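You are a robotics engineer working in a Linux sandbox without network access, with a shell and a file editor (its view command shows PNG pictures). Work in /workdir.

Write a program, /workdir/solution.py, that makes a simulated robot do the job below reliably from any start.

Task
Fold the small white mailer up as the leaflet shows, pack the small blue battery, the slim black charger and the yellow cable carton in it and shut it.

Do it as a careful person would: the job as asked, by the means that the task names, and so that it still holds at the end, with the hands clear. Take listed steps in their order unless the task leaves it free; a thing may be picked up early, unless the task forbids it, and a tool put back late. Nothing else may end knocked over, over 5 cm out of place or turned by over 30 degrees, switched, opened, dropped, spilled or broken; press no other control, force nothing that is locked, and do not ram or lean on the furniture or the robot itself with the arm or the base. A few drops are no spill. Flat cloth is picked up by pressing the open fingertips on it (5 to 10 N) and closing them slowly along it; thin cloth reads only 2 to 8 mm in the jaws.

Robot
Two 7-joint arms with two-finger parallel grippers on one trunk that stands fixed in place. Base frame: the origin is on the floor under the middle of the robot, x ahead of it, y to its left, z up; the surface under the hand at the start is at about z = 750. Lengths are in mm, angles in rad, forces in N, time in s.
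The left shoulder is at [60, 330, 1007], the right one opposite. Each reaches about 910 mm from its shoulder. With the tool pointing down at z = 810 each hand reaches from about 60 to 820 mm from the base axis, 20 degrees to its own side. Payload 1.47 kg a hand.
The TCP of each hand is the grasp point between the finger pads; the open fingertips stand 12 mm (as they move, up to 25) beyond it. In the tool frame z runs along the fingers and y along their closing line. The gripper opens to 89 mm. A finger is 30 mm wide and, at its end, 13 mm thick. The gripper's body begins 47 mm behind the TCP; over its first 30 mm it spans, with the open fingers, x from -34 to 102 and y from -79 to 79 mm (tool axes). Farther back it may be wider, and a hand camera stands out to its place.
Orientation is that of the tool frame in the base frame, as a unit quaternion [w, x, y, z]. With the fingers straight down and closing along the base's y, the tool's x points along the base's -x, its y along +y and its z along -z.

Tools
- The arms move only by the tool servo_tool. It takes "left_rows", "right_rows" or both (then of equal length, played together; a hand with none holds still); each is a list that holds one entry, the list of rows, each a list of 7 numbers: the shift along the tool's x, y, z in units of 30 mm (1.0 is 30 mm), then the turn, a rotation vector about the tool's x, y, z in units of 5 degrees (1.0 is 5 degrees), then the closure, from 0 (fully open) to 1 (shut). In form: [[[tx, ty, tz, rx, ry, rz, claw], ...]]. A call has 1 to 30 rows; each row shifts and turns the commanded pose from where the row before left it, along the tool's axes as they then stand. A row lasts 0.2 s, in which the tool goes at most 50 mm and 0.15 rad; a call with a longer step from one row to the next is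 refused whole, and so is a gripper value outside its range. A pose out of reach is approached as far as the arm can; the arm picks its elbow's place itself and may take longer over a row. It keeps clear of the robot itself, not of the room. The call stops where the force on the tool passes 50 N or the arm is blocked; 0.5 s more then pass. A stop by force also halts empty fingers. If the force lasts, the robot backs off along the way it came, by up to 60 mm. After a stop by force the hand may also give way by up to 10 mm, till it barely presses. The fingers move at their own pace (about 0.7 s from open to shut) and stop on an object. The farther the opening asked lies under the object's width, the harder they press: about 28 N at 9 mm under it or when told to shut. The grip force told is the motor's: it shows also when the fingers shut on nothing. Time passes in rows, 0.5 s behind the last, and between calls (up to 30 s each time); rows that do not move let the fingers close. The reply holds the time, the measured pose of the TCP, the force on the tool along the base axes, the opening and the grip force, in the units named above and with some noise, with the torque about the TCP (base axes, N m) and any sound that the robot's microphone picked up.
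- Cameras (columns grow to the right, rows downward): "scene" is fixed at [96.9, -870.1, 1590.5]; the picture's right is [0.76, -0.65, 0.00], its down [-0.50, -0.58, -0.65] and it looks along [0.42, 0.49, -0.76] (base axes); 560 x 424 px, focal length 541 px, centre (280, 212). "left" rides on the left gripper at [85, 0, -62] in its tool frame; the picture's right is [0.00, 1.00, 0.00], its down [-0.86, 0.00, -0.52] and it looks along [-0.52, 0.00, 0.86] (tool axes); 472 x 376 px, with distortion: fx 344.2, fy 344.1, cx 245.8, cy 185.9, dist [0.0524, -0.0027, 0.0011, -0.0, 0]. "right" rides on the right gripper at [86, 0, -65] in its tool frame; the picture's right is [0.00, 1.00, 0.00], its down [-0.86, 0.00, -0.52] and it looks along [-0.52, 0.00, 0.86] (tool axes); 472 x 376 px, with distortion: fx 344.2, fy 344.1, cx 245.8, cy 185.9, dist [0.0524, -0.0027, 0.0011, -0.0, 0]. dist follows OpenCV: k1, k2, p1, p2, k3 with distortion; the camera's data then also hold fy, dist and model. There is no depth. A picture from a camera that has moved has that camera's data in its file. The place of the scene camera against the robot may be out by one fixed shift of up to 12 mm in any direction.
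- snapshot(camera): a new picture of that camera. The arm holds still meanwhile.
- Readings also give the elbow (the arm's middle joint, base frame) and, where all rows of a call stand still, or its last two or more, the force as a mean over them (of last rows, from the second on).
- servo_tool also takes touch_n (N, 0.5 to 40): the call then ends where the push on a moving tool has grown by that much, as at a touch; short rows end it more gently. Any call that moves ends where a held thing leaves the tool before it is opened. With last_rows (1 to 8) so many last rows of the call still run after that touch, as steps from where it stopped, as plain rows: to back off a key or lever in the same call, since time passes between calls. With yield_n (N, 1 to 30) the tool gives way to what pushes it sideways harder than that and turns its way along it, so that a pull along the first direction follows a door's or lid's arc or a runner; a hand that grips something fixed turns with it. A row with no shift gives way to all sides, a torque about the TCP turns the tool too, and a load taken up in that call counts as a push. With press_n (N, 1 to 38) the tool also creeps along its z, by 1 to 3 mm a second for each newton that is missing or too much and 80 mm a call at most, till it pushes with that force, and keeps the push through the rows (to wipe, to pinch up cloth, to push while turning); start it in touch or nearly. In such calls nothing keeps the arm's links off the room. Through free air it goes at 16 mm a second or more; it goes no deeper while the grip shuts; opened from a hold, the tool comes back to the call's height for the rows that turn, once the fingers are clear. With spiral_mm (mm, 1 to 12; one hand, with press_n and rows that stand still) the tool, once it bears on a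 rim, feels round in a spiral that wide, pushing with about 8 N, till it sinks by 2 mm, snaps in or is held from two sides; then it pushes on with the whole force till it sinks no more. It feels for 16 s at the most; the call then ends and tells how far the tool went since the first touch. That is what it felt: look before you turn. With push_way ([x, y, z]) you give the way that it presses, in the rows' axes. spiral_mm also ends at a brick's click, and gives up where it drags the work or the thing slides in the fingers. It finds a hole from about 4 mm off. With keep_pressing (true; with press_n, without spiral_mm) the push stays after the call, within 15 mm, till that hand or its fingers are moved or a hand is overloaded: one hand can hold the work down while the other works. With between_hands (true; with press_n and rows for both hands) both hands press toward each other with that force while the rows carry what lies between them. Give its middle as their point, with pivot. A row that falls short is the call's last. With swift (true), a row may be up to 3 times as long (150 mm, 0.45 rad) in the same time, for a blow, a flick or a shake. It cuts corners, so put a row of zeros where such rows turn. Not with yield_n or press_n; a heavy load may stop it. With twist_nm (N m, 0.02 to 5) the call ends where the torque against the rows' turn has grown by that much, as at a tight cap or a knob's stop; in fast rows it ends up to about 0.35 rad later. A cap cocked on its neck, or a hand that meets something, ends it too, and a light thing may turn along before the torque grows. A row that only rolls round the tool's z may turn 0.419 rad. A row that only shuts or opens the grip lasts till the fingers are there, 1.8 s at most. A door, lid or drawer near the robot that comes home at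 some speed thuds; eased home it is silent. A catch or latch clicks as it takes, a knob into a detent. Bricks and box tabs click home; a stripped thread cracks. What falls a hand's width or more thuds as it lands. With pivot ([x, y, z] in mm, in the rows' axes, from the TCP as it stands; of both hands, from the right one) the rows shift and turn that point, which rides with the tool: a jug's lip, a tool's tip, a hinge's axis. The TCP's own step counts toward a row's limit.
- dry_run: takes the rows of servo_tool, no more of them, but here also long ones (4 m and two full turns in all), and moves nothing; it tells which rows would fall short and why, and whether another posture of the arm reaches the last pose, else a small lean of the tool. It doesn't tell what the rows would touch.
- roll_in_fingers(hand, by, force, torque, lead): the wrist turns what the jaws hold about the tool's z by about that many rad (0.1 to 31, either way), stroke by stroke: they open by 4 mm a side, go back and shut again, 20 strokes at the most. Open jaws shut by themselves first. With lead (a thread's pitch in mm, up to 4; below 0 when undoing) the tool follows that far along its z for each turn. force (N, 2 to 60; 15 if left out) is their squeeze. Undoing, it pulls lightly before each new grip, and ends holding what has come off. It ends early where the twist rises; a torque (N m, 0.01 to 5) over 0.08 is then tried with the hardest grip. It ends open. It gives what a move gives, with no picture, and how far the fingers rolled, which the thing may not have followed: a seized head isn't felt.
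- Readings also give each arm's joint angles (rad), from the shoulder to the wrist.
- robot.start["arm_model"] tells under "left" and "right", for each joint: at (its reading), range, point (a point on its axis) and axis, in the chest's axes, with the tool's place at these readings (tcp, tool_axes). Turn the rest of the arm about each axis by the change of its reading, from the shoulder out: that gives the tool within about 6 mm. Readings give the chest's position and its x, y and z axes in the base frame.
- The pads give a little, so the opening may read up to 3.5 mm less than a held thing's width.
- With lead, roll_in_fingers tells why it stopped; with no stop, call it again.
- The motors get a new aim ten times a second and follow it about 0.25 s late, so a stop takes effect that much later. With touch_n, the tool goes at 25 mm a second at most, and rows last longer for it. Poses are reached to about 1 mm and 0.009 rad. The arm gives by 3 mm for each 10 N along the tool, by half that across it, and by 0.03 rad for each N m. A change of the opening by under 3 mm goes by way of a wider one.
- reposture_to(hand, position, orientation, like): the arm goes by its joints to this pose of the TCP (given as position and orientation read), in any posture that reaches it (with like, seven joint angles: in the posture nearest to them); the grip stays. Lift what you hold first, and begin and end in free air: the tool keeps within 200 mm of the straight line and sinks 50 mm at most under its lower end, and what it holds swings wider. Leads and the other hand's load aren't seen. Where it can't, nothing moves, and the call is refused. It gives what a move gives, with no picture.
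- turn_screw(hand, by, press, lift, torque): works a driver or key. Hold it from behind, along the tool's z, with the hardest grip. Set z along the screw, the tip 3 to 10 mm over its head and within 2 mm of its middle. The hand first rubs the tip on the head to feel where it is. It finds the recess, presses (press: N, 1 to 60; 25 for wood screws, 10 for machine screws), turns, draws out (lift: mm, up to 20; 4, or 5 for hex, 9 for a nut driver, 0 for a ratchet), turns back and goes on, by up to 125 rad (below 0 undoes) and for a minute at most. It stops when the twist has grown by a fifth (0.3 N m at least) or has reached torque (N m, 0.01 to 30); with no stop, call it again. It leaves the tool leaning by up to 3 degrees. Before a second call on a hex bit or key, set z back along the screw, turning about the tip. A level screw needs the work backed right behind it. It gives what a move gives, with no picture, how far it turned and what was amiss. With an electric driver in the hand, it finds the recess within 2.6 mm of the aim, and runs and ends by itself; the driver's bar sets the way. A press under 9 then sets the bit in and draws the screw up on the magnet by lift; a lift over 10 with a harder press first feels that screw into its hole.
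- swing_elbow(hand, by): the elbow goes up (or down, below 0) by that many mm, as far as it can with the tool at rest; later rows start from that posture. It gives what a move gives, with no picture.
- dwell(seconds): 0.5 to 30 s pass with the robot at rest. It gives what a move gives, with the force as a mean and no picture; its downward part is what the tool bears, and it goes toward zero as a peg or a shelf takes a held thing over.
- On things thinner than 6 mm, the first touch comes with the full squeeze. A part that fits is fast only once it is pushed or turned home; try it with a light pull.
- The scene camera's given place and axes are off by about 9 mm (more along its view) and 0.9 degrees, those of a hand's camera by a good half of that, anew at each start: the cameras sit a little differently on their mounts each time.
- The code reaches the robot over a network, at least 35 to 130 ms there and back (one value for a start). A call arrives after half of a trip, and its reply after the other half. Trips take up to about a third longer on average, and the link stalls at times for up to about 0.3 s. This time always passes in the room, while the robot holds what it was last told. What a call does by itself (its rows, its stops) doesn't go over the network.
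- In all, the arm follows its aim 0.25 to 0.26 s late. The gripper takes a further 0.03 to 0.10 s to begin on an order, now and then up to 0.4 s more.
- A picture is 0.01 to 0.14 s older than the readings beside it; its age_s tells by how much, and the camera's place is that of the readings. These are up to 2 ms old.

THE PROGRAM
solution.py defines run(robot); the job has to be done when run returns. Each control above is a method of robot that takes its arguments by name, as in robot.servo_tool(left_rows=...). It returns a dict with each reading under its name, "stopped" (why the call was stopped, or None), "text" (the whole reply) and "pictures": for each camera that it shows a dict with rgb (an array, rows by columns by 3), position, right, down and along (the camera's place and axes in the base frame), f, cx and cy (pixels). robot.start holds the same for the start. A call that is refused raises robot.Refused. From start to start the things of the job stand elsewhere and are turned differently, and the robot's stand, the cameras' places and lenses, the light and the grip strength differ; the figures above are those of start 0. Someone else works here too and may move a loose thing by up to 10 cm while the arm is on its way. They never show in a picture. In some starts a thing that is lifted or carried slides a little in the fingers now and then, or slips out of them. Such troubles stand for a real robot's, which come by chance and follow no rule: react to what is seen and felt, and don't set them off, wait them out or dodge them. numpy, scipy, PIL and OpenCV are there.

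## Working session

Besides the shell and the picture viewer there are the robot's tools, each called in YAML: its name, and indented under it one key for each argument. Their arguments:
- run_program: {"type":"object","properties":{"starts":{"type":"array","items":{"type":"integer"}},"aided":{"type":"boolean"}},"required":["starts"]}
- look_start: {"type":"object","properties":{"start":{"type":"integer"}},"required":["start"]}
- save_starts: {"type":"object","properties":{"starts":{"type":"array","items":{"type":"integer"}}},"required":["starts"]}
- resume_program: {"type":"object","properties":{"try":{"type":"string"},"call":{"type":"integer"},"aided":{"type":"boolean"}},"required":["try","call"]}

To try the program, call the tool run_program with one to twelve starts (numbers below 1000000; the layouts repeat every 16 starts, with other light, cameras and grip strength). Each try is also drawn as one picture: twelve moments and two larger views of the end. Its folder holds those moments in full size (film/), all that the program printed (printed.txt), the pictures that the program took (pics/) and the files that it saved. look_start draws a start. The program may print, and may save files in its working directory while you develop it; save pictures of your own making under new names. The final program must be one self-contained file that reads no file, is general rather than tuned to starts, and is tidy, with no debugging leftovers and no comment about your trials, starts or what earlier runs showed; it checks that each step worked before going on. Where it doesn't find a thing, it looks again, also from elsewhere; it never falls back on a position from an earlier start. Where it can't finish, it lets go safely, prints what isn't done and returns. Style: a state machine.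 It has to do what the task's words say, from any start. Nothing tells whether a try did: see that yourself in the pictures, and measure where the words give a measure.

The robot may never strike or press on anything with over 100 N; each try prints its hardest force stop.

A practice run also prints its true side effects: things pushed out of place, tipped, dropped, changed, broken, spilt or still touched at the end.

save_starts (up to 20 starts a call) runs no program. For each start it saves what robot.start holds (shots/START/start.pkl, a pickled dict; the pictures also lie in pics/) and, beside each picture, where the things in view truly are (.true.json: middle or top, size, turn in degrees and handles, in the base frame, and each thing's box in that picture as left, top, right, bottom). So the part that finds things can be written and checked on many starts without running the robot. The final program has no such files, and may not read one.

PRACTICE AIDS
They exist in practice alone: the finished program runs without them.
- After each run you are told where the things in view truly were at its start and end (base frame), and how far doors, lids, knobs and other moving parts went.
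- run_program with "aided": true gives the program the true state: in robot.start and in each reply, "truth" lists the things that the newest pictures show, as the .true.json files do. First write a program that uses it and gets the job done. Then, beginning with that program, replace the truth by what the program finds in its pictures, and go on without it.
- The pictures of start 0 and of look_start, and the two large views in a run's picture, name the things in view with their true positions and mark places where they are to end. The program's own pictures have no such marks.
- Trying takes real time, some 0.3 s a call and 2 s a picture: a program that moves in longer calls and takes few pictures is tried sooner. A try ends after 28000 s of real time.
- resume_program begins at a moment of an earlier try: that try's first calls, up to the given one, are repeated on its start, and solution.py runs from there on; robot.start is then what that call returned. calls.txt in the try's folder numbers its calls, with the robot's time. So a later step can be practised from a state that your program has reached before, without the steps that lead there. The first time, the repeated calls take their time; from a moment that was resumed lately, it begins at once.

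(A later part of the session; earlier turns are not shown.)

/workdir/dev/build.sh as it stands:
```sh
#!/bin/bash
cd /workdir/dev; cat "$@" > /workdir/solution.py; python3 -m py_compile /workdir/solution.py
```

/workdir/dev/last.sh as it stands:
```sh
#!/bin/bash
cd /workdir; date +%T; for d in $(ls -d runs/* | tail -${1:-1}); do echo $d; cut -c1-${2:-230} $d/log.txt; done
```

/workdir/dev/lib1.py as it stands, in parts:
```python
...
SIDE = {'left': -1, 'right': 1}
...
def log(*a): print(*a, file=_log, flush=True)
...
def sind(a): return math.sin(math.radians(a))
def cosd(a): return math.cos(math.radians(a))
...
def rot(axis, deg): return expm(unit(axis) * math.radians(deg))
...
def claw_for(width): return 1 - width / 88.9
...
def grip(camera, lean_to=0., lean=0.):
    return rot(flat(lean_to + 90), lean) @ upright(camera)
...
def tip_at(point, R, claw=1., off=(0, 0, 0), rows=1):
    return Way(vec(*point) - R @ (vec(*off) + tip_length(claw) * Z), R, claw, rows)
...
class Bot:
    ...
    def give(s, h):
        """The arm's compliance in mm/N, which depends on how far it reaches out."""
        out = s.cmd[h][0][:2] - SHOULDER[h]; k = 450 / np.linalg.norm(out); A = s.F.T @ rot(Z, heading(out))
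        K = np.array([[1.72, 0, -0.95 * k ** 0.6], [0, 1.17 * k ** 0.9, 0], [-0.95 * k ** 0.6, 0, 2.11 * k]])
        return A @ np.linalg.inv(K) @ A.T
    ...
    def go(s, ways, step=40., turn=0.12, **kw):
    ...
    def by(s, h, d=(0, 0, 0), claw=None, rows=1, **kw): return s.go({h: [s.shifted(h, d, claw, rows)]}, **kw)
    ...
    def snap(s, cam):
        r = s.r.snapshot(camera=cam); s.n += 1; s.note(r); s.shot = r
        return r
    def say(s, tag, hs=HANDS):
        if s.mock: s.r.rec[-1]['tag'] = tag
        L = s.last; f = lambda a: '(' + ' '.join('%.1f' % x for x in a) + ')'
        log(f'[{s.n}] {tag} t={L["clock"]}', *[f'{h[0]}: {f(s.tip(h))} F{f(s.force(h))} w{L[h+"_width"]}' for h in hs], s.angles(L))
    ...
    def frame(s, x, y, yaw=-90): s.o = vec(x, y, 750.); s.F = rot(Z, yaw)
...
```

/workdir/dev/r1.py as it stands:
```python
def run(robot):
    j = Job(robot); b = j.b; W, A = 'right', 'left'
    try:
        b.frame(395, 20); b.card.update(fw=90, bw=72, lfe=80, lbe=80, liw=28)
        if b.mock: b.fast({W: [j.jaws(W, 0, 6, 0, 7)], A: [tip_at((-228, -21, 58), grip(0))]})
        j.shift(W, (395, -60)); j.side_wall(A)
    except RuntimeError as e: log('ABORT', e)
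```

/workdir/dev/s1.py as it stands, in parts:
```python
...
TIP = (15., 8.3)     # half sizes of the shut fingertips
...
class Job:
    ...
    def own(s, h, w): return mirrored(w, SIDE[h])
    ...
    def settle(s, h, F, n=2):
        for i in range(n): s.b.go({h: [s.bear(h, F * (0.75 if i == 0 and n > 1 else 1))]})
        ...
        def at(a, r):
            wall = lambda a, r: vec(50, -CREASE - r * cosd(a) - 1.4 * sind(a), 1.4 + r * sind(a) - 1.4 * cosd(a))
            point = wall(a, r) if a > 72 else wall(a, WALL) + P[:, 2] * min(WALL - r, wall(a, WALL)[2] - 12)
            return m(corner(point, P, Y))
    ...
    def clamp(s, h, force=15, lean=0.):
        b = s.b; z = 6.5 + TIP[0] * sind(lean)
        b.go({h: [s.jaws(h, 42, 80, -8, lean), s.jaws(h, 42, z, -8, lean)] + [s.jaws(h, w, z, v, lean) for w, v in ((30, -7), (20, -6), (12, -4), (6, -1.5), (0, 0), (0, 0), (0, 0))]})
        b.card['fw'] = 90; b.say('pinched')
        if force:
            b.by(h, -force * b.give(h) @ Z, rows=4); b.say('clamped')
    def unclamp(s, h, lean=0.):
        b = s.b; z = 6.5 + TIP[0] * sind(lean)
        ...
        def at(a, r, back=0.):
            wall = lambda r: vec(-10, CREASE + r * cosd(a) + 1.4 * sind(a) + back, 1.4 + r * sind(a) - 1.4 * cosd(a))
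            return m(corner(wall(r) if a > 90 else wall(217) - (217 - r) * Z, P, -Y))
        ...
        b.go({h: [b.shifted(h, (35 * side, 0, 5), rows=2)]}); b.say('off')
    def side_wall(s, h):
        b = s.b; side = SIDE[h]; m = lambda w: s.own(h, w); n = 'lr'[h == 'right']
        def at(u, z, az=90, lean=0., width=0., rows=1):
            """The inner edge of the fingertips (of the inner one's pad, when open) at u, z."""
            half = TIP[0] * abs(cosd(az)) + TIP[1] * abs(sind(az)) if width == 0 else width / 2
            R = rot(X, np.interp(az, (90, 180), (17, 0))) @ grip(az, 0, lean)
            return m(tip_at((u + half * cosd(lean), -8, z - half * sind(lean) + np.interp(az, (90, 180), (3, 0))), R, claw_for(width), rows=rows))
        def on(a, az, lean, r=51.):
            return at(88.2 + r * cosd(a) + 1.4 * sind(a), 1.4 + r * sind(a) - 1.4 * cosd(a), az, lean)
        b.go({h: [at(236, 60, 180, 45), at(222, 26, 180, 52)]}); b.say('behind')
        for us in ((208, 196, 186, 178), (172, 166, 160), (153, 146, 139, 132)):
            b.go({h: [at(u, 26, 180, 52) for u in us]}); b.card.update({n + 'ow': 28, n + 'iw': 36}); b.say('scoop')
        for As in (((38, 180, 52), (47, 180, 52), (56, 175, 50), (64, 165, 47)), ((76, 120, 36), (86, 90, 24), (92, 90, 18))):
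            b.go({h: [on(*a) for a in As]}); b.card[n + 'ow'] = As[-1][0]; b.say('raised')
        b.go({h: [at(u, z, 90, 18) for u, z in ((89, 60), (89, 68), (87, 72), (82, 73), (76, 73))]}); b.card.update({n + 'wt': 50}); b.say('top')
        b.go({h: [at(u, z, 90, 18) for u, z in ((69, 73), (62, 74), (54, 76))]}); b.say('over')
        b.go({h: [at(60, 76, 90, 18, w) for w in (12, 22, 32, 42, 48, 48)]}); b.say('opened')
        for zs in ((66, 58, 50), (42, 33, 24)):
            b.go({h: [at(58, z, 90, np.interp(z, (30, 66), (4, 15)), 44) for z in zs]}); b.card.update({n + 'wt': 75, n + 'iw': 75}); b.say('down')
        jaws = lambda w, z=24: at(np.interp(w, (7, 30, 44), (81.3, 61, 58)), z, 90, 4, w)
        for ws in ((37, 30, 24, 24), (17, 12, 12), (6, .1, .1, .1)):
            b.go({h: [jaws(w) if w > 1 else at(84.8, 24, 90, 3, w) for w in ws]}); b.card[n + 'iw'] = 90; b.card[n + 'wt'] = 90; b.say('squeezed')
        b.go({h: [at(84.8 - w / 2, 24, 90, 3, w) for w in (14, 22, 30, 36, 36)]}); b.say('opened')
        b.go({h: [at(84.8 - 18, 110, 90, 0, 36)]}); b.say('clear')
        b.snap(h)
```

```bash
/workdir/dev/last.sh 1 260
```

```text
10:49:55
runs/040_start8
[2] shifted t=138.0 l: (-308.2 -22.0 57.6) F(-0.0 -0.4 -0.5) w0.0 r: (48.8 -52.9 9.5) F(-0.5 0.2 0.6) w3.2 fw=88 rfe=-11 row=1 bw=72 rbe=-1 liw=30 l=1 lwt=1 M=[ 1. -1.  3.] y-90 t1
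[3] clamped t=139.4 l: (-308.3 -22.1 57.6) F(0.4 -0.6 -1.1) w0.0 r: (49.7 -54.7 6.7) F(-2.5 0.4 8.1) w3.2 fw=89 rfe=-11 row=1 bw=72 rbe=-1 liw=30 l=1 lwt=1 M=[ 1. -3.  2.] y-90 t0
[4] behind t=142.0 l: (-232.4 -7.3 15.3) F(0.3 -0.0 0.1) w0.0 r: (50.0 -54.8 6.6) F(-3.0 0.5 7.6) w3.2 fw=89 rfe=-11 liw=30 row=1 lwt=1 bw=72 rbe=-1 l=1 M=[ 2. -3.  2.] y-90 t0
[5] scoop t=143.4 l: (-186.2 -9.2 12.6) F(-0.3 0.2 0.1) w0.0 r: (50.0 -54.8 6.6) F(-1.2 0.1 9.5) w3.2 liw=33 fw=89 rfe=-11 lwt=2 low=5 row=1 bw=72 rbe=-1 M=[ 2. -3.  2.] y-90 t0
[6] scoop t=144.6 l: (-170.6 -7.8 13.7) F(-3.2 -0.8 -0.2) w0.0 r: (50.2 -54.7 6.6) F(0.4 0.9 10.3) w3.2 liw=40 lwt=5 fw=89 rfe=-11 low=13 row=1 bw=72 rbe=-1 M=[ 2. -3.  2.] y-90 t0
[7] scoop t=146.0 l: (-140.2 -8.6 15.0) F(-1.6 0.5 -0.9) w0.0 r: (52.0 -54.3 6.6) F(8.9 -1.9 18.3) w3.4 lwt=2 liw=29 low=32 fw=89 rfe=-11 bw=72 rbe=-1 M=[ 5. -2.  1.] y-91 t0
[8] raised t=147.6 l: (-122.9 -8.3 35.9) F(-1.6 -0.6 -0.3) w0.0 r: (51.8 -54.3 6.7) F(4.0 -0.4 12.7) w3.4 lwt=1 liw=29 low=61 fw=89 rfe=-11 bw=70 rbe=-1 M=[ 4. -2.  2.] y-91 t0
[9] raised t=151.1 l: (-97.2 -7.1 51.1) F(-2.2 -0.2 0.3) w0.0 r: (51.7 -54.4 6.6) F(2.2 0.2 11.7) w3.4 lwt=2 liw=31 low=88 fw=89 rfe=-11 bw=69 rbe=-1 l=1 M=[ 4. -3.  2.] y-90 t0
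[10] top t=152.8 l: (-86.6 -6.1 75.5) F(-6.3 -0.4 3.1) w0.0 r: (51.6 -54.4 6.6) F(4.3 -0.8 11.7) w3.4 lwt=13 liw=40 fw=89 rfe=-11 low=90 bw=69 rbe=-1 l=1 M=[ 4. -2.  1.] y-91 t0
[11] over t=154.0 l: (-61.9 -7.1 80.3) F(-2.9 0.6 3.1) w0.0 r: (51.7 -54.4 6.5) F(3.1 0.3 11.1) w3.4 liw=52 lwt=27 fw=89 rfe=-11 low=90 bw=69 l=1 rbe=-1 M=[ 4. -2.  1.] y-91 t0
[12] opened t=155.8 l: (-82.8 -7.8 73.6) F(-2.2 -4.0 5.8) w48.6 r: (51.6 -54.4 6.5) F(3.7 0.3 10.0) w3.4 liw=85 fw=89 lwt=31 rfe=-11 low=53 bw=69 rbe=-1 l=1 M=[ 4. -2.  1.] y-91 t0
[13] down t=157.6 l: (-71.2 -4.0 63.0) F(4.4 3.0 16.8) w47.8 r: (51.6 -54.4 6.5) F(2.8 -0.4 11.5) w3.4 liw=85 lwt=29 fw=89 low=75 rfe=-11 bw=70 rbe=-1 l=1 M=[ 4. -2.  1.] y-91 t0
[14] down t=158.8 l: (-58.7 -4.7 53.3) F(12.2 -5.5 35.4) w50.4 r: (51.4 -54.1 6.5) F(1.2 0.7 9.3) w3.4 liw=88 lwt=28 low=90 fw=89 rfe=-11 bw=87 l=-2 rbe=-1 M=[ 4. -2.  1.] y-91 t0
   ODD 15 ['stopped in row 2 (left hand): the force on the tool passed its limit at 50 N (the readings are from after the stop); the commanded pose is now the measured one'] 
ABORT stopped
```

```bash
cd /workdir/dev; python3 - <<'E'
s=open('s1.py').read()
i=s.index("        b.go({h: [at(u, z, 90, 18) for u, z in ((89, 60)"); j=s.index("        jaws = lambda w, z=24")
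s=s[:i]+'''        b.go({h: [at(99, 50, 90, 27, w) for w in (12, 24, 34, 34)] + [at(u, z, 90, 27, 34) for u, z in ((98, 58), (97, 66), (93, 72), (86, 73))]}); b.say('top')
        b.go({h: [at(u, z, 90, 27, 34) for u, z in ((79, 73), (71, 73), (64, 73), (60, 70))]}); b.card.update({n + 'wt': 30, n + 'iw': 65}); b.say('over')
        for part in (((59, 62, 22, 36), (58, 54, 17, 37), (58, 46, 12, 37)), ((58, 38, 8, 37), (58, 30, 5, 36), (58, 24, 4, 36))):
            b.go({h: [at(u, z, 90, lean, w) for u, z, lean, w in part]}); b.card.update({n + 'wt': 30, n + 'iw': 120}); b.say('down')
'''+s[j:]
s=s.replace("for ws in ((37, 30, 24, 24),","for ws in ((30, 24, 24),").replace("(7, 30, 44), (81.3, 61, 58)","(7, 36), (81.3, 58)")
s=s.replace("b.by(h, -force * b.give(h) @ Z, rows=4); b.say('clamped')\n    def back_wall","s.settle(h, force * Z); b.say('clamped')\n    def back_wall")
s=s.replace("(86, 90, 24), (92, 90, 18)","(86, 90, 29), (92, 90, 27)")
open('s1.py','w').write(s)
E
./build.sh lib1.py s1.py r1.py
```

```text
(no output)
```

resume_program:
  try: "037_start8"
  call: 92
  aided: true

```text
start 8: the program ran to its end; ended at 181 s after 20 calls; force stops 0; side effects: spares mailer is still touched; spares mailer front is still touched; picture: runs/041_start8/film.png
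truly, at the start (base frame, mm): small white mailer middle [484.0, 35.0, 751.0], turned -89.0 degrees; small blue battery middle [651.0, 280.0, 759.0], turned -34.0 degrees; small white mailer inside top [488.0, 35.0, 753.0], turned -89.0 degrees; slim black charger middle [575.0, -246.0, 758.0], turned 107.0 degrees; yellow cable carton middle [587.0, -321.0, 758.0], turned -111.0 degrees; small white mailer left front ear middle [401.0, 141.0, 751.0], turned to -0.0 degrees (shut 90.0, open 0.0); small white mailer left outer wall middle [482.0, 155.0, 751.0], turned to -0.0 degrees (shut 90.0, open 0.0); small white mailer left wall top middle [482.0, 190.0, 751.0], turned to -0.0 degrees (shut 90.0, open 0.0); small white mailer left inner wall middle [481.0, 224.0, 751.0], turned to 0.0 degrees (shut 90.0, open 0.0); small white mailer front wall middle [401.0, 34.0, 751.0], turned to 0.0 degrees (shut 90.0, open 0.0); small white mailer left back ear middle [564.0, 143.0, 751.0], turned to 0.0 degrees (shut 90.0, open 0.0); small white mailer right inner wall middle [486.0, -154.0, 751.0], turned to 0.0 degrees (shut 90.0, open 0.0); small white mailer right wall top middle [485.0, -120.0, 751.0], turned to -0.0 degrees (shut 90.0, open 0.0); small white mailer back wall middle [567.0, 36.0, 751.0], turned to -0.0 degrees (shut 90.0, open 0.0); small white mailer right front ear middle [403.0, -74.0, 751.0], turned to -0.0 degrees (shut 90.0, open 0.0); small white mailer right outer wall middle [485.0, -85.0, 751.0], turned to -0.0 degrees (shut 90.0, open 0.0)
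truly, at the end (base frame, mm): small white mailer middle [392.0, -64.0, 751.0], turned -90.0 degrees; small white mailer inside top [396.0, -64.0, 753.0], turned -90.0 degrees; slim black charger middle [575.0, -246.0, 758.0], turned 107.0 degrees; yellow cable carton middle [587.0, -321.0, 758.0], turned -111.0 degrees; small white mailer front wall middle [340.0, -64.0, 783.0], turned to 89.3 degrees (shut 90.0, open 0.0); small white mailer right front ear middle [335.0, -171.0, 781.0], turned to -10.9 degrees (shut 90.0, open 0.0); small white mailer left inner wall middle [392.0, 54.0, 834.0], turned to 63.8 degrees (shut 90.0, open 0.0); small white mailer right outer wall middle [391.0, -184.0, 752.0], turned to 0.6 degrees (shut 90.0, open 0.0); small white mailer left wall top middle [392.0, 66.0, 804.0], turned to 1.9 degrees (shut 90.0, open 0.0); small white mailer left front ear middle [362.0, 23.0, 782.0], turned to 85.7 degrees (shut 90.0, open 0.0); small white mailer left lid wing middle [483.0, 36.0, 857.0], turned to 0.2 degrees (shut 90.0, open 0.0); small white mailer left outer wall middle [392.0, 44.0, 776.0], turned to 51.6 degrees (shut 90.0, open 0.0); small white mailer left back ear middle [434.0, 28.0, 787.0], turned to 72.9 degrees (shut 90.0, open 0.0); small white mailer right wall top middle [391.0, -219.0, 752.0], turned to -0.0 degrees (shut 90.0, open 0.0); small white mailer back wall middle [454.0, -64.0, 781.0], turned to 69.0 degrees (shut 90.0, open 0.0); small white mailer right back ear middle [454.0, -171.0, 779.0], turned to -0.9 degrees (shut 90.0, open 0.0)
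truly, parts that move: small white mailer left front ear turns from 90 (shut) to 0 (open) degrees: -0 at the start, -0 to 85.7 on the way, 85.7 at the end; small white mailer left outer wall turns from 90 (shut) to 0 (open) degrees: -0 at the start, -0 to 90.4 on the way, 51.6 at the end; small white mailer left wall top turns from 90 (shut) to 0 (open) degrees: -0 at the start, -0 to 12.4 on the way, 1.9 at the end; small white mailer left inner wall turns from 90 (shut) to 0 (open) degrees: 0 at the start, 0 to 114.2 on the way, 63.8 at the end; small white mailer front wall turns from 90 (shut) to 0 (open) degrees: 0 at the start, 0 to 89.4 on the way, 89.3 at the end; small white mailer left back ear turns from 90 (shut) to 0 (open) degrees: 0 at the start, 0 to 72.9 on the way, 72.9 at the end; small white mailer right inner wall turns from 90 (shut) to 0 (open) degrees: 0 at the start, 0 to 0 on the way, -0 at the end; small white mailer right wall top turns from 90 (shut) to 0 (open) degrees: -0 at the start, -0 to -0 on the way, -0 at the end
```

```bash
/workdir/dev/last.sh 1 260
```

```text
10:53:58
runs/041_start8
[2] shifted t=138.0 l: (-308.2 -22.0 57.6) F(-0.0 -0.4 -0.5) w0.0 r: (49.0 -52.5 9.7) F(-0.4 0.2 0.6) w3.2 fw=88 rfe=-11 row=1 bw=72 rbe=-1 liw=30 l=1 lwt=1 M=[ 1. -1.  3.] y-90 t1
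[4] clamped t=139.9 l: (-308.3 -22.2 57.7) F(-0.7 0.1 -0.3) w0.0 r: (50.0 -54.8 6.6) F(-0.0 -2.4 15.9) w3.2 fw=89 rfe=-11 row=1 bw=72 rbe=-1 liw=30 l=1 lwt=1 M=[ 2. -3.  2.] y-90 t0
[5] behind t=142.4 l: (-231.8 -6.5 16.4) F(-0.0 -0.1 0.3) w0.0 r: (50.0 -54.8 6.6) F(-0.3 -1.0 16.8) w3.2 fw=89 rfe=-11 liw=30 row=1 lwt=1 bw=72 rbe=-1 l=1 M=[ 2. -3.  2.] y-90 t0
[6] scoop t=143.8 l: (-187.5 -8.0 14.3) F(-0.3 -0.2 -0.5) w0.0 r: (50.0 -54.8 6.6) F(-0.5 -1.1 14.5) w3.2 liw=34 fw=89 rfe=-11 lwt=3 row=1 low=5 bw=72 rbe=-1 M=[ 2. -3.  2.] y-90 t0
[7] scoop t=145.0 l: (-169.2 -9.2 13.3) F(-2.2 0.4 0.4) w0.0 r: (50.0 -54.7 6.6) F(1.0 -1.4 15.4) w3.2 liw=38 lwt=4 fw=89 rfe=-11 low=14 row=1 bw=72 rbe=-1 M=[ 2. -3.  2.] y-90 t0
[8] scoop t=146.5 l: (-140.9 -8.9 13.5) F(-1.8 -1.0 0.0) w0.0 r: (52.8 -53.7 6.7) F(4.2 -0.3 17.8) w2.8 lwt=3 liw=30 fw=89 low=30 rfe=-11 bw=72 rbe=-1 M=[ 6. -1.  2.] y-91 t0
[9] raised t=148.2 l: (-123.3 -9.0 33.8) F(-2.0 0.0 -1.3) w0.0 r: (52.7 -53.7 6.6) F(5.8 -0.2 16.4) w2.8 lwt=1 liw=29 low=58 fw=89 rfe=-11 bw=70 rbe=-1 M=[ 5. -1.  2.] y-91 t0
[10] raised t=151.4 l: (-94.8 -8.5 51.6) F(-1.4 -0.2 1.8) w0.0 r: (52.4 -53.8 6.4) F(5.2 1.1 15.8) w2.8 lwt=1 liw=29 low=89 fw=89 rfe=-11 bw=69 rbe=-1 l=1 M=[ 5. -2.  2.] y-91 t0
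[11] top t=153.6 l: (-102.8 -9.4 69.0) F(-1.8 0.2 0.2) w34.0 r: (52.3 -54.0 6.3) F(5.1 0.4 15.0) w2.6 lwt=5 fw=89 liw=31 rfe=-11 low=90 bw=69 rbe=-1 l=1 M=[ 4. -2.  2.] y-90 t0
[12] over t=155.0 l: (-75.4 -6.6 67.8) F(-1.6 0.9 3.4) w36.3 r: (52.0 -54.0 6.1) F(4.8 0.5 15.3) w3.2 lwt=11 liw=47 fw=89 rfe=-11 low=90 bw=69 rbe=-1 l=1 M=[ 5. -2.  1.] y-90 t0
[13] down t=156.9 l: (-74.3 -6.3 49.8) F(0.4 3.0 4.8) w41.7 r: (51.9 -54.2 6.0) F(4.0 0.8 14.0) w2.7 lwt=10 liw=61 low=89 fw=89 rfe=-11 bw=69 rbe=-1 l=1 M=[ 4. -2.  2.] y-90 t0
[14] down t=158.8 l: (-73.5 -4.7 32.5) F(-3.0 0.9 13.9) w41.7 r: (51.7 -54.4 5.9) F(4.0 0.8 14.0) w2.7 lwt=12 low=90 liw=85 fw=89 rfe=-11 bw=69 rbe=-1 l=1 M=[ 4. -3.  1.] y-90 t0
[15] squeezed t=160.2 l: (-78.8 -5.1 32.1) F(-3.4 1.3 11.2) w36.4 r: (51.8 -54.5 5.8) F(3.1 0.6 13.6) w2.7 lwt=3 liw=108 low=85 fw=89 rfe=-11 bw=69 rbe=-1 l=1 M=[ 4. -3.  1.] y-90 t0
[16] squeezed t=161.4 l: (-80.9 -4.9 31.8) F(-2.8 1.3 11.6) w36.6 r: (51.7 -54.4 5.7) F(2.7 -0.1 12.8) w2.7 lwt=3 liw=112 low=83 fw=89 rfe=-11 bw=69 rbe=-1 l=1 M=[ 4. -3.  1.] y-90 t0
[17] squeezed t=162.8 l: (-81.9 -5.0 31.7) F(-2.0 1.4 9.9) w37.2 r: (51.7 -54.6 5.6) F(2.8 0.3 12.6) w2.7 lwt=4 liw=114 low=83 fw=89 rfe=-11 bw=69 rbe=-1 l=1 M=[ 4. -3.  1.] y-90 t0
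[18] opened t=179.7 l: (-81.9 -7.5 30.5) F(-0.7 0.0 7.8) w40.8 r: (51.4 -55.0 5.1) F(2.4 0.9 12.0) w2.7 lwt=10 liw=109 low=82 fw=89 rfe=-11 bw=69 rbe=-1 l=1 M=[ 4. -3.  1.] y-90 t0
[19] clear t=180.9 l: (-85.0 -11.1 113.0) F(-0.6 0.4 -0.1) w37.4 r: (51.4 -55.1 5.0) F(2.2 1.0 12.0) w2.7 fw=89 rfe=-11 liw=64 lwt=2 low=52 bw=69 rbe=-1 M=[ 4. -3.  2.] y-90 t0
```

```bash
cd /workdir; ls runs/041_start8/film; tail -22 runs/041_start8/calls.txt | cut -c1-150; cat dev/mont.py
```

```text
00_134s.png
01_134s.png
02_142s.png
03_142s.png
04_151s.png
05_151s.png
06_160s.png
07_160s.png
08_180s.png
09_180s.png
10_181s.png
11_181s.png
91 134.3 s servo_tool
92 134.6 s servo_tool
93 136.3 s servo_tool
94 138.0 s servo_tool
95 139.0 s servo_tool
96 139.9 s servo_tool
97 142.4 s servo_tool
98 143.8 s servo_tool
99 145.0 s servo_tool
100 146.5 s servo_tool
101 148.2 s servo_tool
102 151.4 s servo_tool
103 153.6 s servo_tool
104 155.0 s servo_tool
105 156.9 s servo_tool
106 158.8 s servo_tool
107 160.2 s servo_tool
108 161.4 s servo_tool
109 162.8 s servo_tool
110 179.7 s servo_tool
111 180.9 s servo_tool
112 180.9 s snapshot
import sys,cv2,numpy as np
# usage: mont.py out cols scale files...  (suffix @r rotates 180)
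out,cols,sc=sys.argv[1],int(sys.argv[2]),float(sys.argv[3])
ims=[]
for f in sys.argv[4:]:
    r=f.endswith('@r'); f=f[:-2] if r else f
    im=cv2.imread(f)
    if r: im=im[::-1,::-1].copy()
    im=cv2.resize(im,None,fx=sc,fy=sc,interpolation=cv2.INTER_CUBIC if sc>1 else cv2.INTER_AREA)
    cv2.putText(im,f.split('/')[-1][:-4],(4,14),0,0.5,(0,255,255),1); ims.append(im)
H=max(i.shape[0] for i in ims); W=max(i.shape[1] for i in ims)
rows=(len(ims)+cols-1)//cols
M=np.zeros((rows*H,cols*W,3),np.uint8)
for k,i in enumerate(ims): M[k//cols*H:k//cols*H+i.shape[0],k%cols*W:k%cols*W+i.shape[1]]=i
cv2.imwrite('/workdir/pics/'+out+'.png',M)
```

View /workdir/runs/041_start8/film.png

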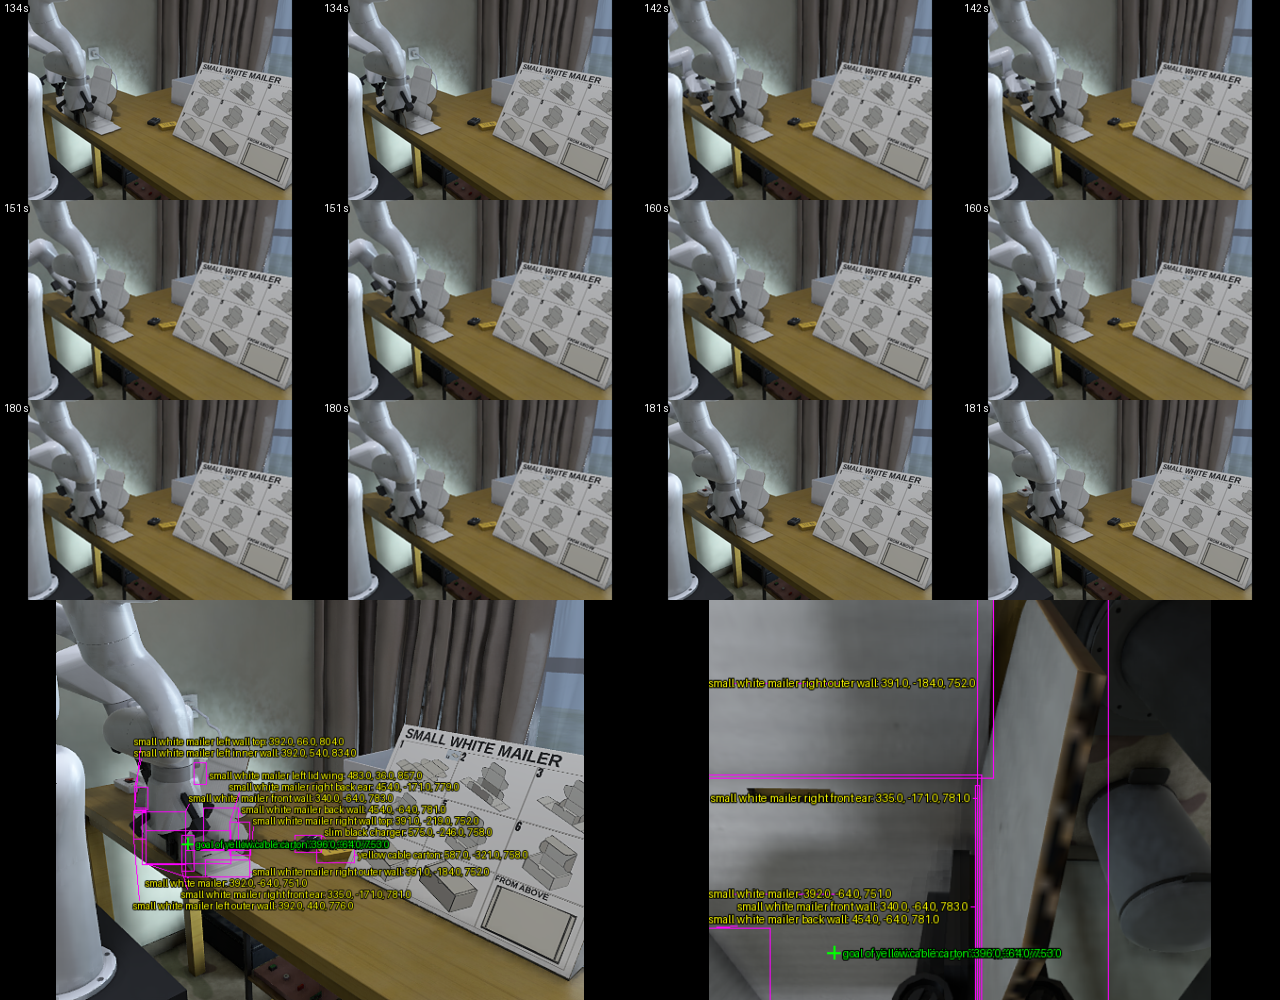

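```bash
cd /workdir/dev; python3 - <<'E'
s=open('s1.py').read()
i=s.index("    def side_wall(s, h):")
s=s[:i]+'''    def side_wall(s, h):
        b = s.b; side = SIDE[h]; m = lambda w: s.own(h, w); n = 'lr'[h == 'right']
        def posture(az, lean): return rot(X, np.interp(lean, (10, 45), (17, 0))) @ grip(az, 0, lean)
        def at(u, z, az, lean):
            """Shut fingers, with the upper edge of their tip at u, z."""
            half = TIP[0] * abs(cosd(az)) + TIP[1] * abs(sind(az))
            return m(tip_at((u + half * cosd(lean), -8, z - half * sind(lean)), posture(az, lean)))
        def on(a, az, lean, r=51.):
            return at(88.2 + r * cosd(a) + 1.4 * sind(a), 1.4 + r * sind(a) - 1.4 * cosd(a), az, lean)
        def jaws(z, lean, width, u=89.):
            """Open fingers, with the lower pad's edge at u, z."""
            return m(tip_at((u - width / 2 * cosd(lean), -8, z + width / 2 * sind(lean)), posture(90, lean), claw_for(width)))
        b.go({h: [at(236, 60, 180, 45), at(222, 26, 180, 52)]}); b.say('behind')
        b.go({h: [at(u, 26, 180, 52) for u in (208, 196, 186, 178, 172, 166, 160, 153, 146, 139, 132)]}); b.card.update({n + 'ow': 28, n + 'iw': 30}); b.say('scoop')
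        b.go({h: [on(*a) for a in ((38, 180, 52), (47, 180, 52), (56, 175, 52), (64, 165, 52), (76, 120, 54), (86, 90, 58), (91, 90, 60))]}); b.card[n + 'ow'] = 90; b.say('raised')
        b.go({h: [jaws(50, 60, w, u) for w, u in ((10, 93), (22, 91), (34, 90), (46, 90), (58, 90), (58, 90))]}); b.say('opened'); b.snap(h)
        for part, T in ((((53, 51, 54), (56, 42, 50)), 150), (((57, 34, 47), (57, 26, 45), (54, 16, 41)), 185), (((46, 9, 36), (38, 5, 33), (30, 4, 32), (24, 4, 32)), 235)):
            b.go({h: [jaws(*a)._replace(rows=2) for a in part]}); b.card.update({n + 'wt': 15, n + 'iw': T - 105}); b.say('over'); b.snap(h)
        for ws in ((26, 20, 20), (15, 11, 11), (6, .1, .1, .1)):
            b.go({h: [jaws(24, 3, w, min(89, 84.8 + w / 2)) for w in ws]}); b.card[n + 'iw'] = 90; b.card[n + 'wt'] = 90; b.say('squeezed')
        b.go({h: [jaws(24, 3, w, 84.8 + w / 2) for w in (14, 22, 30, 36, 36)]}); b.say('opened')
        b.go({h: [jaws(110, 3, 36, 102.8)]}); b.say('clear')
        b.snap(h)
'''
open('s1.py','w').write(s)
E
./build.sh lib1.py s1.py r1.py; time python3 mock.py 5 | sed 's/r:[a-z/0-9-]*//g'
```

```text
5 clamped t8           
6 behind t11  lj7=-159          
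7 scoop t14  lj7=-158        l:lwt/pad-5 l:liw/pad-5 l:low/pad-5
8 raised t18  lj7=-153      l:low/back-8  l:liw/back-7 l:lwt/back-7 l:liw/pad-6
9 opened t20        l:liw/pad-6  l:low/pad-4 l:lwt/pad-4
10 over t21 hh60        l:liw/pad-5  
11 over t23 hh28        l:liw/pad-5  
12 over t25 hh10       l:liw/pad-6  l:lfe/pad-5 l:liw/back-5
13 squeezed t26 hh12        l:lfe/pad-5 l:lfe/back-4 
14 squeezed t27 hh18     l:lfe/pad-5 l:lfe/back-4 l:low/pad-1 l:lwt/back-0 l:liw/back-0 l:low/back-0
15 squeezed t29 hh21     l:lfe/back-7 l:liw/back-7 l:lfe/pad-6 l:liw/pad-6 l:liw/link-5 l:lwt/link-5
16 opened t30 hh21     l:lfe/pad-2 l:lfe/back-2 l:liw/back-0 l:lwt/back-0 l:liw/pad-0 l:lwt/pad-0
17 clear t32 hh22    
real	0m9.359s
user	0m9.063s
sys	0m0.240s
```

resume_program:
  try: "037_start8"
  call: 92
  aided: true

```text
start 8: the program ran to its end; ended at 165 s after 21 calls; force stops 0; side effects: spares mailer front is still touched; picture: runs/042_start8/film.png
truly, at the start (base frame, mm): small white mailer middle [484.0, 35.0, 751.0], turned -89.0 degrees; small blue battery middle [651.0, 280.0, 759.0], turned -34.0 degrees; small white mailer inside top [488.0, 35.0, 753.0], turned -89.0 degrees; slim black charger middle [575.0, -246.0, 758.0], turned 107.0 degrees; yellow cable carton middle [587.0, -321.0, 758.0], turned -111.0 degrees; small white mailer left front ear middle [401.0, 141.0, 751.0], turned to -0.0 degrees (shut 90.0, open 0.0); small white mailer left outer wall middle [482.0, 155.0, 751.0], turned to -0.0 degrees (shut 90.0, open 0.0); small white mailer left wall top middle [482.0, 190.0, 751.0], turned to -0.0 degrees (shut 90.0, open 0.0); small white mailer left inner wall middle [481.0, 224.0, 751.0], turned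 to 0.0 degrees (shut 90.0, open 0.0); small white mailer front wall middle [401.0, 34.0, 751.0], turned to 0.0 degrees (shut 90.0, open 0.0); small white mailer left back ear middle [564.0, 143.0, 751.0], turned to 0.0 degrees (shut 90.0, open 0.0); small white mailer right inner wall middle [486.0, -154.0, 751.0], turned to 0.0 degrees (shut 90.0, open 0.0); small white mailer right wall top middle [485.0, -120.0, 751.0], turned to -0.0 degrees (shut 90.0, open 0.0); small white mailer back wall middle [567.0, 36.0, 751.0], turned to -0.0 degrees (shut 90.0, open 0.0); small white mailer right front ear middle [403.0, -74.0, 751.0], turned to -0.0 degrees (shut 90.0, open 0.0); small white mailer right outer wall middle [485.0, -85.0, 751.0], turned to -0.0 degrees (shut 90.0, open 0.0)
truly, at the end (base frame, mm): small white mailer middle [392.0, -61.0, 752.0], turned -90.0 degrees; small white mailer inside top [396.0, -61.0, 753.0], turned -90.0 degrees; slim black charger middle [575.0, -246.0, 758.0], turned 107.0 degrees; yellow cable carton middle [587.0, -321.0, 758.0], turned -111.0 degrees; small white mailer front wall middle [340.0, -61.0, 783.0], turned to 89.2 degrees (shut 90.0, open 0.0); small white mailer right front ear middle [336.0, -169.0, 781.0], turned to -10.9 degrees (shut 90.0, open 0.0); small white mailer left inner wall middle [391.0, 42.0, 823.0], turned to 71.3 degrees (shut 90.0, open 0.0); small white mailer right outer wall middle [392.0, -181.0, 752.0], turned to 0.6 degrees (shut 90.0, open 0.0); small white mailer left wall top middle [391.0, 68.0, 804.0], turned to 26.8 degrees (shut 90.0, open 0.0); small white mailer left lid wing middle [483.0, 39.0, 857.0], turned to 0.2 degrees (shut 90.0, open 0.0); small white mailer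 left outer wall middle [391.0, 47.0, 776.0], turned to 50.9 degrees (shut 90.0, open 0.0); small white mailer left back ear middle [434.0, 30.0, 787.0], turned to 72.8 degrees (shut 90.0, open 0.0); small white mailer right wall top middle [392.0, -216.0, 752.0], turned to -0.0 degrees (shut 90.0, open 0.0); small white mailer back wall middle [455.0, -61.0, 781.0], turned to 68.7 degrees (shut 90.0, open 0.0); small white mailer right back ear middle [455.0, -169.0, 779.0], turned to -0.9 degrees (shut 90.0, open 0.0); small white mailer lid middle [484.0, -61.0, 857.0], turned to 0.7 degrees (shut 90.0, open 0.0)
truly, parts that move: small white mailer left front ear turns from 90 (shut) to 0 (open) degrees: -0 at the start, -0 to -0 on the way, -0 at the end; small white mailer left outer wall turns from 90 (shut) to 0 (open) degrees: -0 at the start, -0 to 90.4 on the way, 50.9 at the end; small white mailer left wall top turns from 90 (shut) to 0 (open) degrees: -0 at the start, -0 to 54.8 on the way, 26.8 at the end; small white mailer left inner wall turns from 90 (shut) to 0 (open) degrees: 0 at the start, 0 to 129.4 on the way, 71.3 at the end; small white mailer front wall turns from 90 (shut) to 0 (open) degrees: 0 at the start, 0 to 89.4 on the way, 89.2 at the end; small white mailer left back ear turns from 90 (shut) to 0 (open) degrees: 0 at the start, 0 to 90 on the way, 72.8 at the end; small white mailer right inner wall turns from 90 (shut) to 0 (open) degrees: 0 at the start, 0 to 0 on the way, -0 at the end; small white mailer right wall top turns from 90 (shut) to 0 (open) degrees: -0 at the start, -0 to -0 on the way, -0 at the end
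```

```bash
/workdir/dev/last.sh 1 260; cd /workdir; python3 dev/mont.py a 3 0.9 $(ls -d runs/* | tail -1)/pics/*left.png
```

```text
10:58:53
runs/042_start8
[2] shifted t=138.0 l: (-308.2 -22.0 57.6) F(-0.0 -0.4 -0.5) w0.0 r: (49.0 -52.5 9.7) F(-0.4 0.2 0.6) w3.2 fw=88 rfe=-11 row=1 bw=72 rbe=-1 liw=30 l=1 lwt=1 M=[ 1. -1.  3.] y-90 t1
[4] clamped t=139.9 l: (-308.3 -22.2 57.7) F(-0.7 0.1 -0.3) w0.0 r: (50.0 -54.8 6.6) F(-0.0 -2.4 15.9) w3.2 fw=89 rfe=-11 row=1 bw=72 rbe=-1 liw=30 l=1 lwt=1 M=[ 2. -3.  2.] y-90 t0
[5] behind t=142.4 l: (-231.6 -6.8 16.6) F(0.5 -0.1 0.5) w0.0 r: (49.9 -54.8 6.6) F(-0.2 -1.3 16.8) w3.2 fw=89 rfe=-11 liw=30 row=1 lwt=1 bw=72 rbe=-1 l=1 M=[ 2. -3.  2.] y-90 t0
[6] scoop t=145.2 l: (-140.5 -10.4 11.8) F(-1.8 -1.7 -0.5) w0.0 r: (52.4 -53.5 6.3) F(5.1 0.5 16.3) w3.3 lwt=3 liw=30 low=29 fw=89 rfe=-11 bw=72 rbe=-1 M=[ 5. -1.  1.] y-91 t0
[7] raised t=149.5 l: (-94.1 -8.0 44.2) F(-1.9 -0.2 -0.3) w0.0 r: (52.2 -53.4 6.1) F(4.8 0.5 16.1) w3.3 lwt=1 low=84 fw=89 rfe=-11 liw=30 bw=69 rbe=-1 l=1 M=[ 5. -1.  2.] y-91 t0
[8] opened t=151.3 l: (-74.9 -8.7 76.1) F(-1.0 -1.0 0.1) w58.6 r: (52.0 -53.6 6.0) F(3.8 1.1 14.4) w3.3 lwt=4 liw=37 fw=89 low=90 rfe=-11 bw=69 rbe=-1 l=1 M=[ 4. -2.  1.] y-90 t0
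[10] over t=152.8 l: (-70.7 -7.9 72.5) F(-0.9 0.2 0.9) w49.5 r: (51.9 -53.6 5.9) F(2.7 0.7 14.4) w2.7 lwt=8 liw=53 fw=89 rfe=-11 low=90 lbe=90 bw=69 rbe=-1 l=1 M=[ 4. -2.  1.] y-90 t0
[12] over t=154.7 l: (-69.3 -8.7 58.2) F(0.2 0.9 2.3) w41.0 r: (51.8 -53.9 6.0) F(3.4 1.2 13.3) w2.7 lwt=13 liw=96 low=90 fw=89 rfe=-11 lbe=89 bw=69 rbe=-1 l=1 M=[ 4. -2.  2.] y-90 t0
[14] over t=157.0 l: (-70.5 -8.5 26.7) F(2.6 -0.1 2.8) w32.4 r: (51.7 -53.9 5.8) F(3.2 1.0 12.7) w2.7 liw=129 lwt=20 low=90 fw=89 rfe=-11 lbe=90 bw=69 rbe=-1 l=1 M=[ 4. -2.  1.] y-90 t0
[16] squeezed t=158.3 l: (-76.3 -9.0 23.6) F(4.8 -1.7 2.0) w21.6 r: (50.5 -54.1 5.7) F(-0.9 1.1 11.4) w2.7 liw=125 low=90 lwt=38 fw=89 lbe=90 rfe=-11 bw=69 rbe=-1 l=1 M=[ 3. -2.  1.] y-90 t0
[17] squeezed t=160.0 l: (-81.0 -8.7 22.4) F(4.2 -0.6 0.2) w13.9 r: (49.7 -54.3 5.7) F(-1.6 0.4 11.2) w2.7 liw=123 low=90 lwt=50 fw=89 lbe=90 rfe=-11 bw=69 rbe=-1 l=1 M=[ 2. -3.  1.] y-90 t0
[18] squeezed t=162.0 l: (-82.7 -9.0 22.0) F(5.0 -0.9 0.5) w10.3 r: (49.6 -54.4 5.6) F(-2.1 1.0 9.3) w2.7 liw=123 low=90 lwt=55 fw=89 lbe=90 rfe=-11 bw=69 rbe=-1 l=1 M=[ 2. -3.  1.] y-90 t0
[19] opened t=164.1 l: (-84.7 -9.0 24.7) F(1.0 0.5 0.2) w36.2 r: (48.9 -54.8 5.6) F(-3.3 1.4 8.9) w2.7 liw=117 low=90 lwt=45 fw=89 lbe=89 rfe=-11 bw=69 rbe=-1 l=1 M=[ 1. -3.  1.] y-90 t0
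[20] clear t=165.3 l: (-84.8 -8.2 109.7) F(-0.4 -0.9 -0.6) w36.2 r: (49.3 -54.8 5.6) F(-2.6 0.1 9.9) w2.7 fw=89 rfe=-11 liw=71 lwt=27 low=51 lbe=73 bw=69 rbe=-1 l=1 M=[ 1. -3.  2.] y-90 t0
```

View /workdir/pics/a.png

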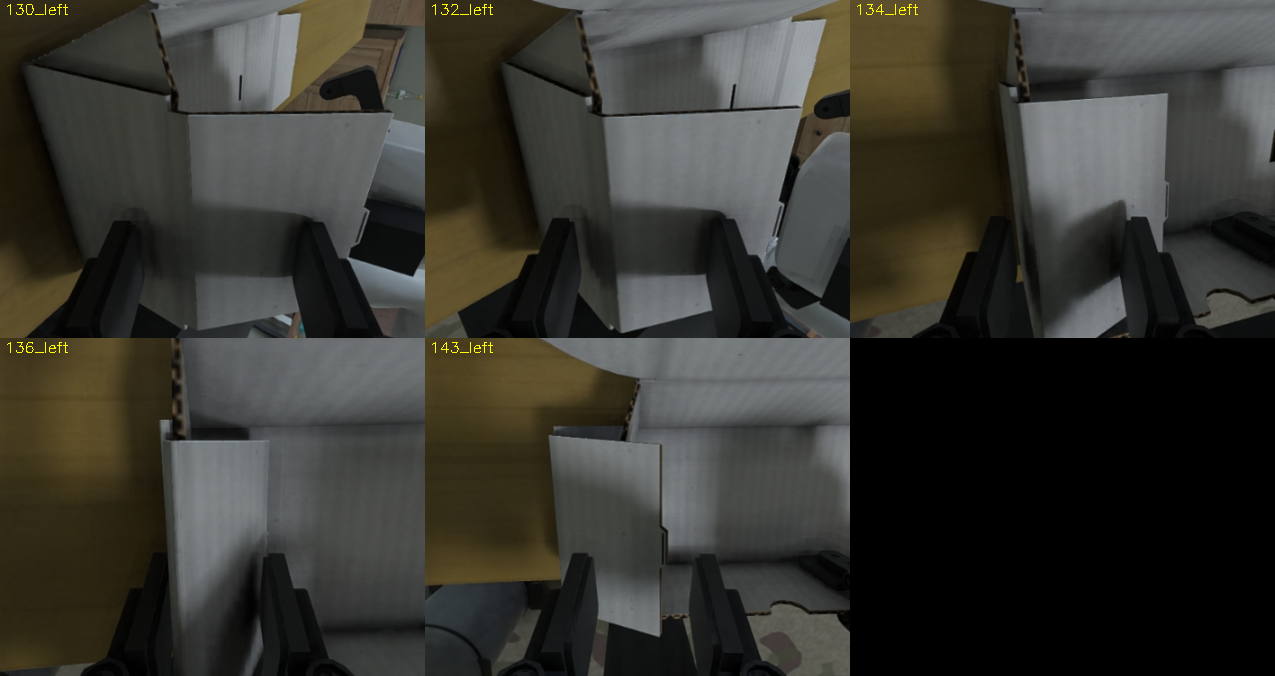

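```bash
cd /workdir/dev; cat > r2.py <<'E'
def run(robot):
    j = Job(robot); b = j.b; W, A = 'right', 'left'
    try:
        b.frame(395, -60)
        for i in range(6):
            b.by(A, (0, 0, -4), rows=2); b.say('down')
        b.snap(A)
        for i in range(2):
            b.by(A, (0, 0, 0), claw=claw_for(16 + 14 * i), rows=4); b.say('open')
        b.by(A, (0, 0, 100)); b.say('up'); b.snap(A)
    except RuntimeError as e: log('ABORT', e)
E
./build.sh lib1.py s1.py r2.py; sed -n '108,112p' ../runs/042*/calls.txt
```

```text
108 158.3 s servo_tool
109 160.0 s servo_tool
110 162.0 s servo_tool
111 164.1 s servo_tool
112 165.3 s servo_tool
```

resume_program:
  try: "042_start8"
  call: 110
  aided: true

```text
start 8: the program ran to its end; ended at 173 s after 11 calls; force stops 0; side effects: spares mailer front is still touched; picture: runs/043_start8/film.png
truly, at the start (base frame, mm): small white mailer middle [484.0, 35.0, 751.0], turned -89.0 degrees; small blue battery middle [651.0, 280.0, 759.0], turned -34.0 degrees; small white mailer inside top [488.0, 35.0, 753.0], turned -89.0 degrees; slim black charger middle [575.0, -246.0, 758.0], turned 107.0 degrees; yellow cable carton middle [587.0, -321.0, 758.0], turned -111.0 degrees; small white mailer left front ear middle [401.0, 141.0, 751.0], turned to -0.0 degrees (shut 90.0, open 0.0); small white mailer left outer wall middle [482.0, 155.0, 751.0], turned to -0.0 degrees (shut 90.0, open 0.0); small white mailer left wall top middle [482.0, 190.0, 751.0], turned to -0.0 degrees (shut 90.0, open 0.0); small white mailer left inner wall middle [481.0, 224.0, 751.0], turned to 0.0 degrees (shut 90.0, open 0.0); small white mailer front wall middle [401.0, 34.0, 751.0], turned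 to 0.0 degrees (shut 90.0, open 0.0); small white mailer left back ear middle [564.0, 143.0, 751.0], turned to 0.0 degrees (shut 90.0, open 0.0); small white mailer right inner wall middle [486.0, -154.0, 751.0], turned to 0.0 degrees (shut 90.0, open 0.0); small white mailer right wall top middle [485.0, -120.0, 751.0], turned to -0.0 degrees (shut 90.0, open 0.0); small white mailer back wall middle [567.0, 36.0, 751.0], turned to -0.0 degrees (shut 90.0, open 0.0); small white mailer right front ear middle [403.0, -74.0, 751.0], turned to -0.0 degrees (shut 90.0, open 0.0); small white mailer right outer wall middle [485.0, -85.0, 751.0], turned to -0.0 degrees (shut 90.0, open 0.0)
truly, at the end (base frame, mm): small white mailer middle [392.0, -61.0, 752.0], turned -90.0 degrees; small white mailer inside top [396.0, -61.0, 753.0], turned -90.0 degrees; slim black charger middle [575.0, -246.0, 758.0], turned 107.0 degrees; yellow cable carton middle [587.0, -321.0, 758.0], turned -111.0 degrees; small white mailer front wall middle [340.0, -62.0, 783.0], turned to 89.2 degrees (shut 90.0, open 0.0); small white mailer left inner wall middle [392.0, 40.0, 821.0], turned to 71.5 degrees (shut 90.0, open 0.0); small white mailer right front ear middle [336.0, -169.0, 781.0], turned to -10.9 degrees (shut 90.0, open 0.0); small white mailer left wall top middle [392.0, 67.0, 804.0], turned to 30.3 degrees (shut 90.0, open 0.0); small white mailer right outer wall middle [392.0, -181.0, 752.0], turned to 0.6 degrees (shut 90.0, open 0.0); small white mailer left outer wall middle [392.0, 47.0, 776.0], turned to 51.2 degrees (shut 90.0, open 0.0); small white mailer left back ear middle [434.0, 30.0, 788.0], turned to 72.7 degrees (shut 90.0, open 0.0); small white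 mailer left lid wing middle [485.0, 39.0, 856.0], turned to 0.2 degrees (shut 90.0, open 0.0); small white mailer right wall top middle [392.0, -216.0, 752.0], turned to -0.0 degrees (shut 90.0, open 0.0); small white mailer back wall middle [455.0, -61.0, 781.0], turned to 67.8 degrees (shut 90.0, open 0.0); small white mailer right back ear middle [455.0, -169.0, 779.0], turned to -0.9 degrees (shut 90.0, open 0.0); small white mailer lid middle [486.0, -61.0, 856.0], turned to 0.2 degrees (shut 90.0, open 0.0)
truly, parts that move: small white mailer left front ear turns from 90 (shut) to 0 (open) degrees: -0 at the start, -0 to -0 on the way, -0 at the end; small white mailer left outer wall turns from 90 (shut) to 0 (open) degrees: -0 at the start, -0 to 90.4 on the way, 51.2 at the end; small white mailer left wall top turns from 90 (shut) to 0 (open) degrees: -0 at the start, -0 to 57.5 on the way, 30.3 at the end; small white mailer left inner wall turns from 90 (shut) to 0 (open) degrees: 0 at the start, 0 to 129.7 on the way, 71.5 at the end; small white mailer front wall turns from 90 (shut) to 0 (open) degrees: 0 at the start, 0 to 89.4 on the way, 89.2 at the end; small white mailer left back ear turns from 90 (shut) to 0 (open) degrees: 0 at the start, 0 to 89.9 on the way, 72.7 at the end; small white mailer right inner wall turns from 90 (shut) to 0 (open) degrees: 0 at the start, 0 to 0 on the way, -0 at the end; small white mailer right wall top turns from 90 (shut) to 0 (open) degrees: -0 at the start, -0 to -0 on the way, -0 at the end
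```

```bash
/workdir/dev/last.sh 1 260
```

```text
11:03:39
runs/043_start8
[1] down t=162.4 l: (-83.0 -8.9 22.2) F(-0.0 -3.6 7.8) w9.7 r: (49.6 -54.6 5.5) F(-2.2 1.1 9.9) w3.1 liw=123 low=90 lwt=55 fw=89 rfe=-11 bw=69 rbe=-1 l=1 M=[ 2. -3.  1.] y-90 t0
[2] down t=163.3 l: (-82.9 -8.9 22.2) F(-2.1 -6.3 15.4) w9.7 r: (49.6 -54.6 5.4) F(-1.4 0.2 11.1) w3.1 liw=123 low=90 lwt=56 fw=89 rfe=-11 bw=69 rbe=-1 l=1 M=[ 2. -3.  1.] y-90 t0
[3] down t=164.3 l: (-82.8 -8.8 22.1) F(-1.0 -6.0 21.0) w9.7 r: (49.6 -54.6 5.4) F(-1.2 -0.7 11.4) w3.1 liw=122 low=90 lwt=56 fw=89 rfe=-11 bw=69 rbe=-1 l=1 M=[ 2. -3.  1.] y-90 t0
[4] down t=165.3 l: (-82.8 -8.7 22.0) F(-6.9 -10.1 33.1) w9.7 r: (49.7 -54.6 5.4) F(-1.3 1.4 10.0) w3.1 liw=122 low=90 lwt=56 fw=89 rfe=-11 bw=69 rbe=-1 l=1 M=[ 2. -3.  1.] y-90 t0
[5] down t=166.3 l: (-82.8 -7.5 18.5) F(-7.3 -8.6 33.8) w9.7 r: (49.7 -54.6 5.4) F(-1.4 1.4 10.6) w3.1 liw=122 low=90 lwt=57 fw=89 rfe=-11 bw=68 rbe=-1 l=1 M=[ 2. -3.  1.] y-90 t0
[6] down t=167.3 l: (-82.4 -6.5 15.5) F(-5.2 -8.3 33.2) w9.7 r: (49.8 -54.6 5.4) F(-1.2 0.1 10.4) w3.1 liw=122 low=90 lwt=58 fw=89 rfe=-11 bw=68 rbe=-1 l=1 M=[ 2. -3.  1.] y-90 t0
[8] open t=169.9 l: (-80.9 -7.1 16.4) F(2.8 -0.1 1.2) w17.0 r: (49.8 -54.7 5.3) F(-1.2 0.0 11.1) w3.1 liw=120 low=90 lwt=52 fw=89 lbe=90 rfe=-11 bw=68 rbe=-1 l=1 M=[ 2. -3.  1.] y-90 t0
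[9] open t=171.5 l: (-82.9 -6.6 15.8) F(1.3 0.1 0.8) w29.9 r: (49.8 -54.7 5.3) F(-1.4 -0.1 11.1) w3.1 low=90 liw=118 lwt=49 fw=89 lbe=90 rfe=-11 bw=68 rbe=-1 M=[ 2. -3.  1.] y-90 t0
[10] up t=172.8 l: (-87.9 -7.9 99.8) F(-0.4 0.7 0.6) w29.9 r: (49.5 -54.7 5.3) F(-2.0 1.1 10.3) w3.1 fw=89 liw=72 rfe=-11 lwt=30 low=51 lbe=73 bw=68 rbe=-1 M=[ 1. -3.  2.] y-90 t0
```

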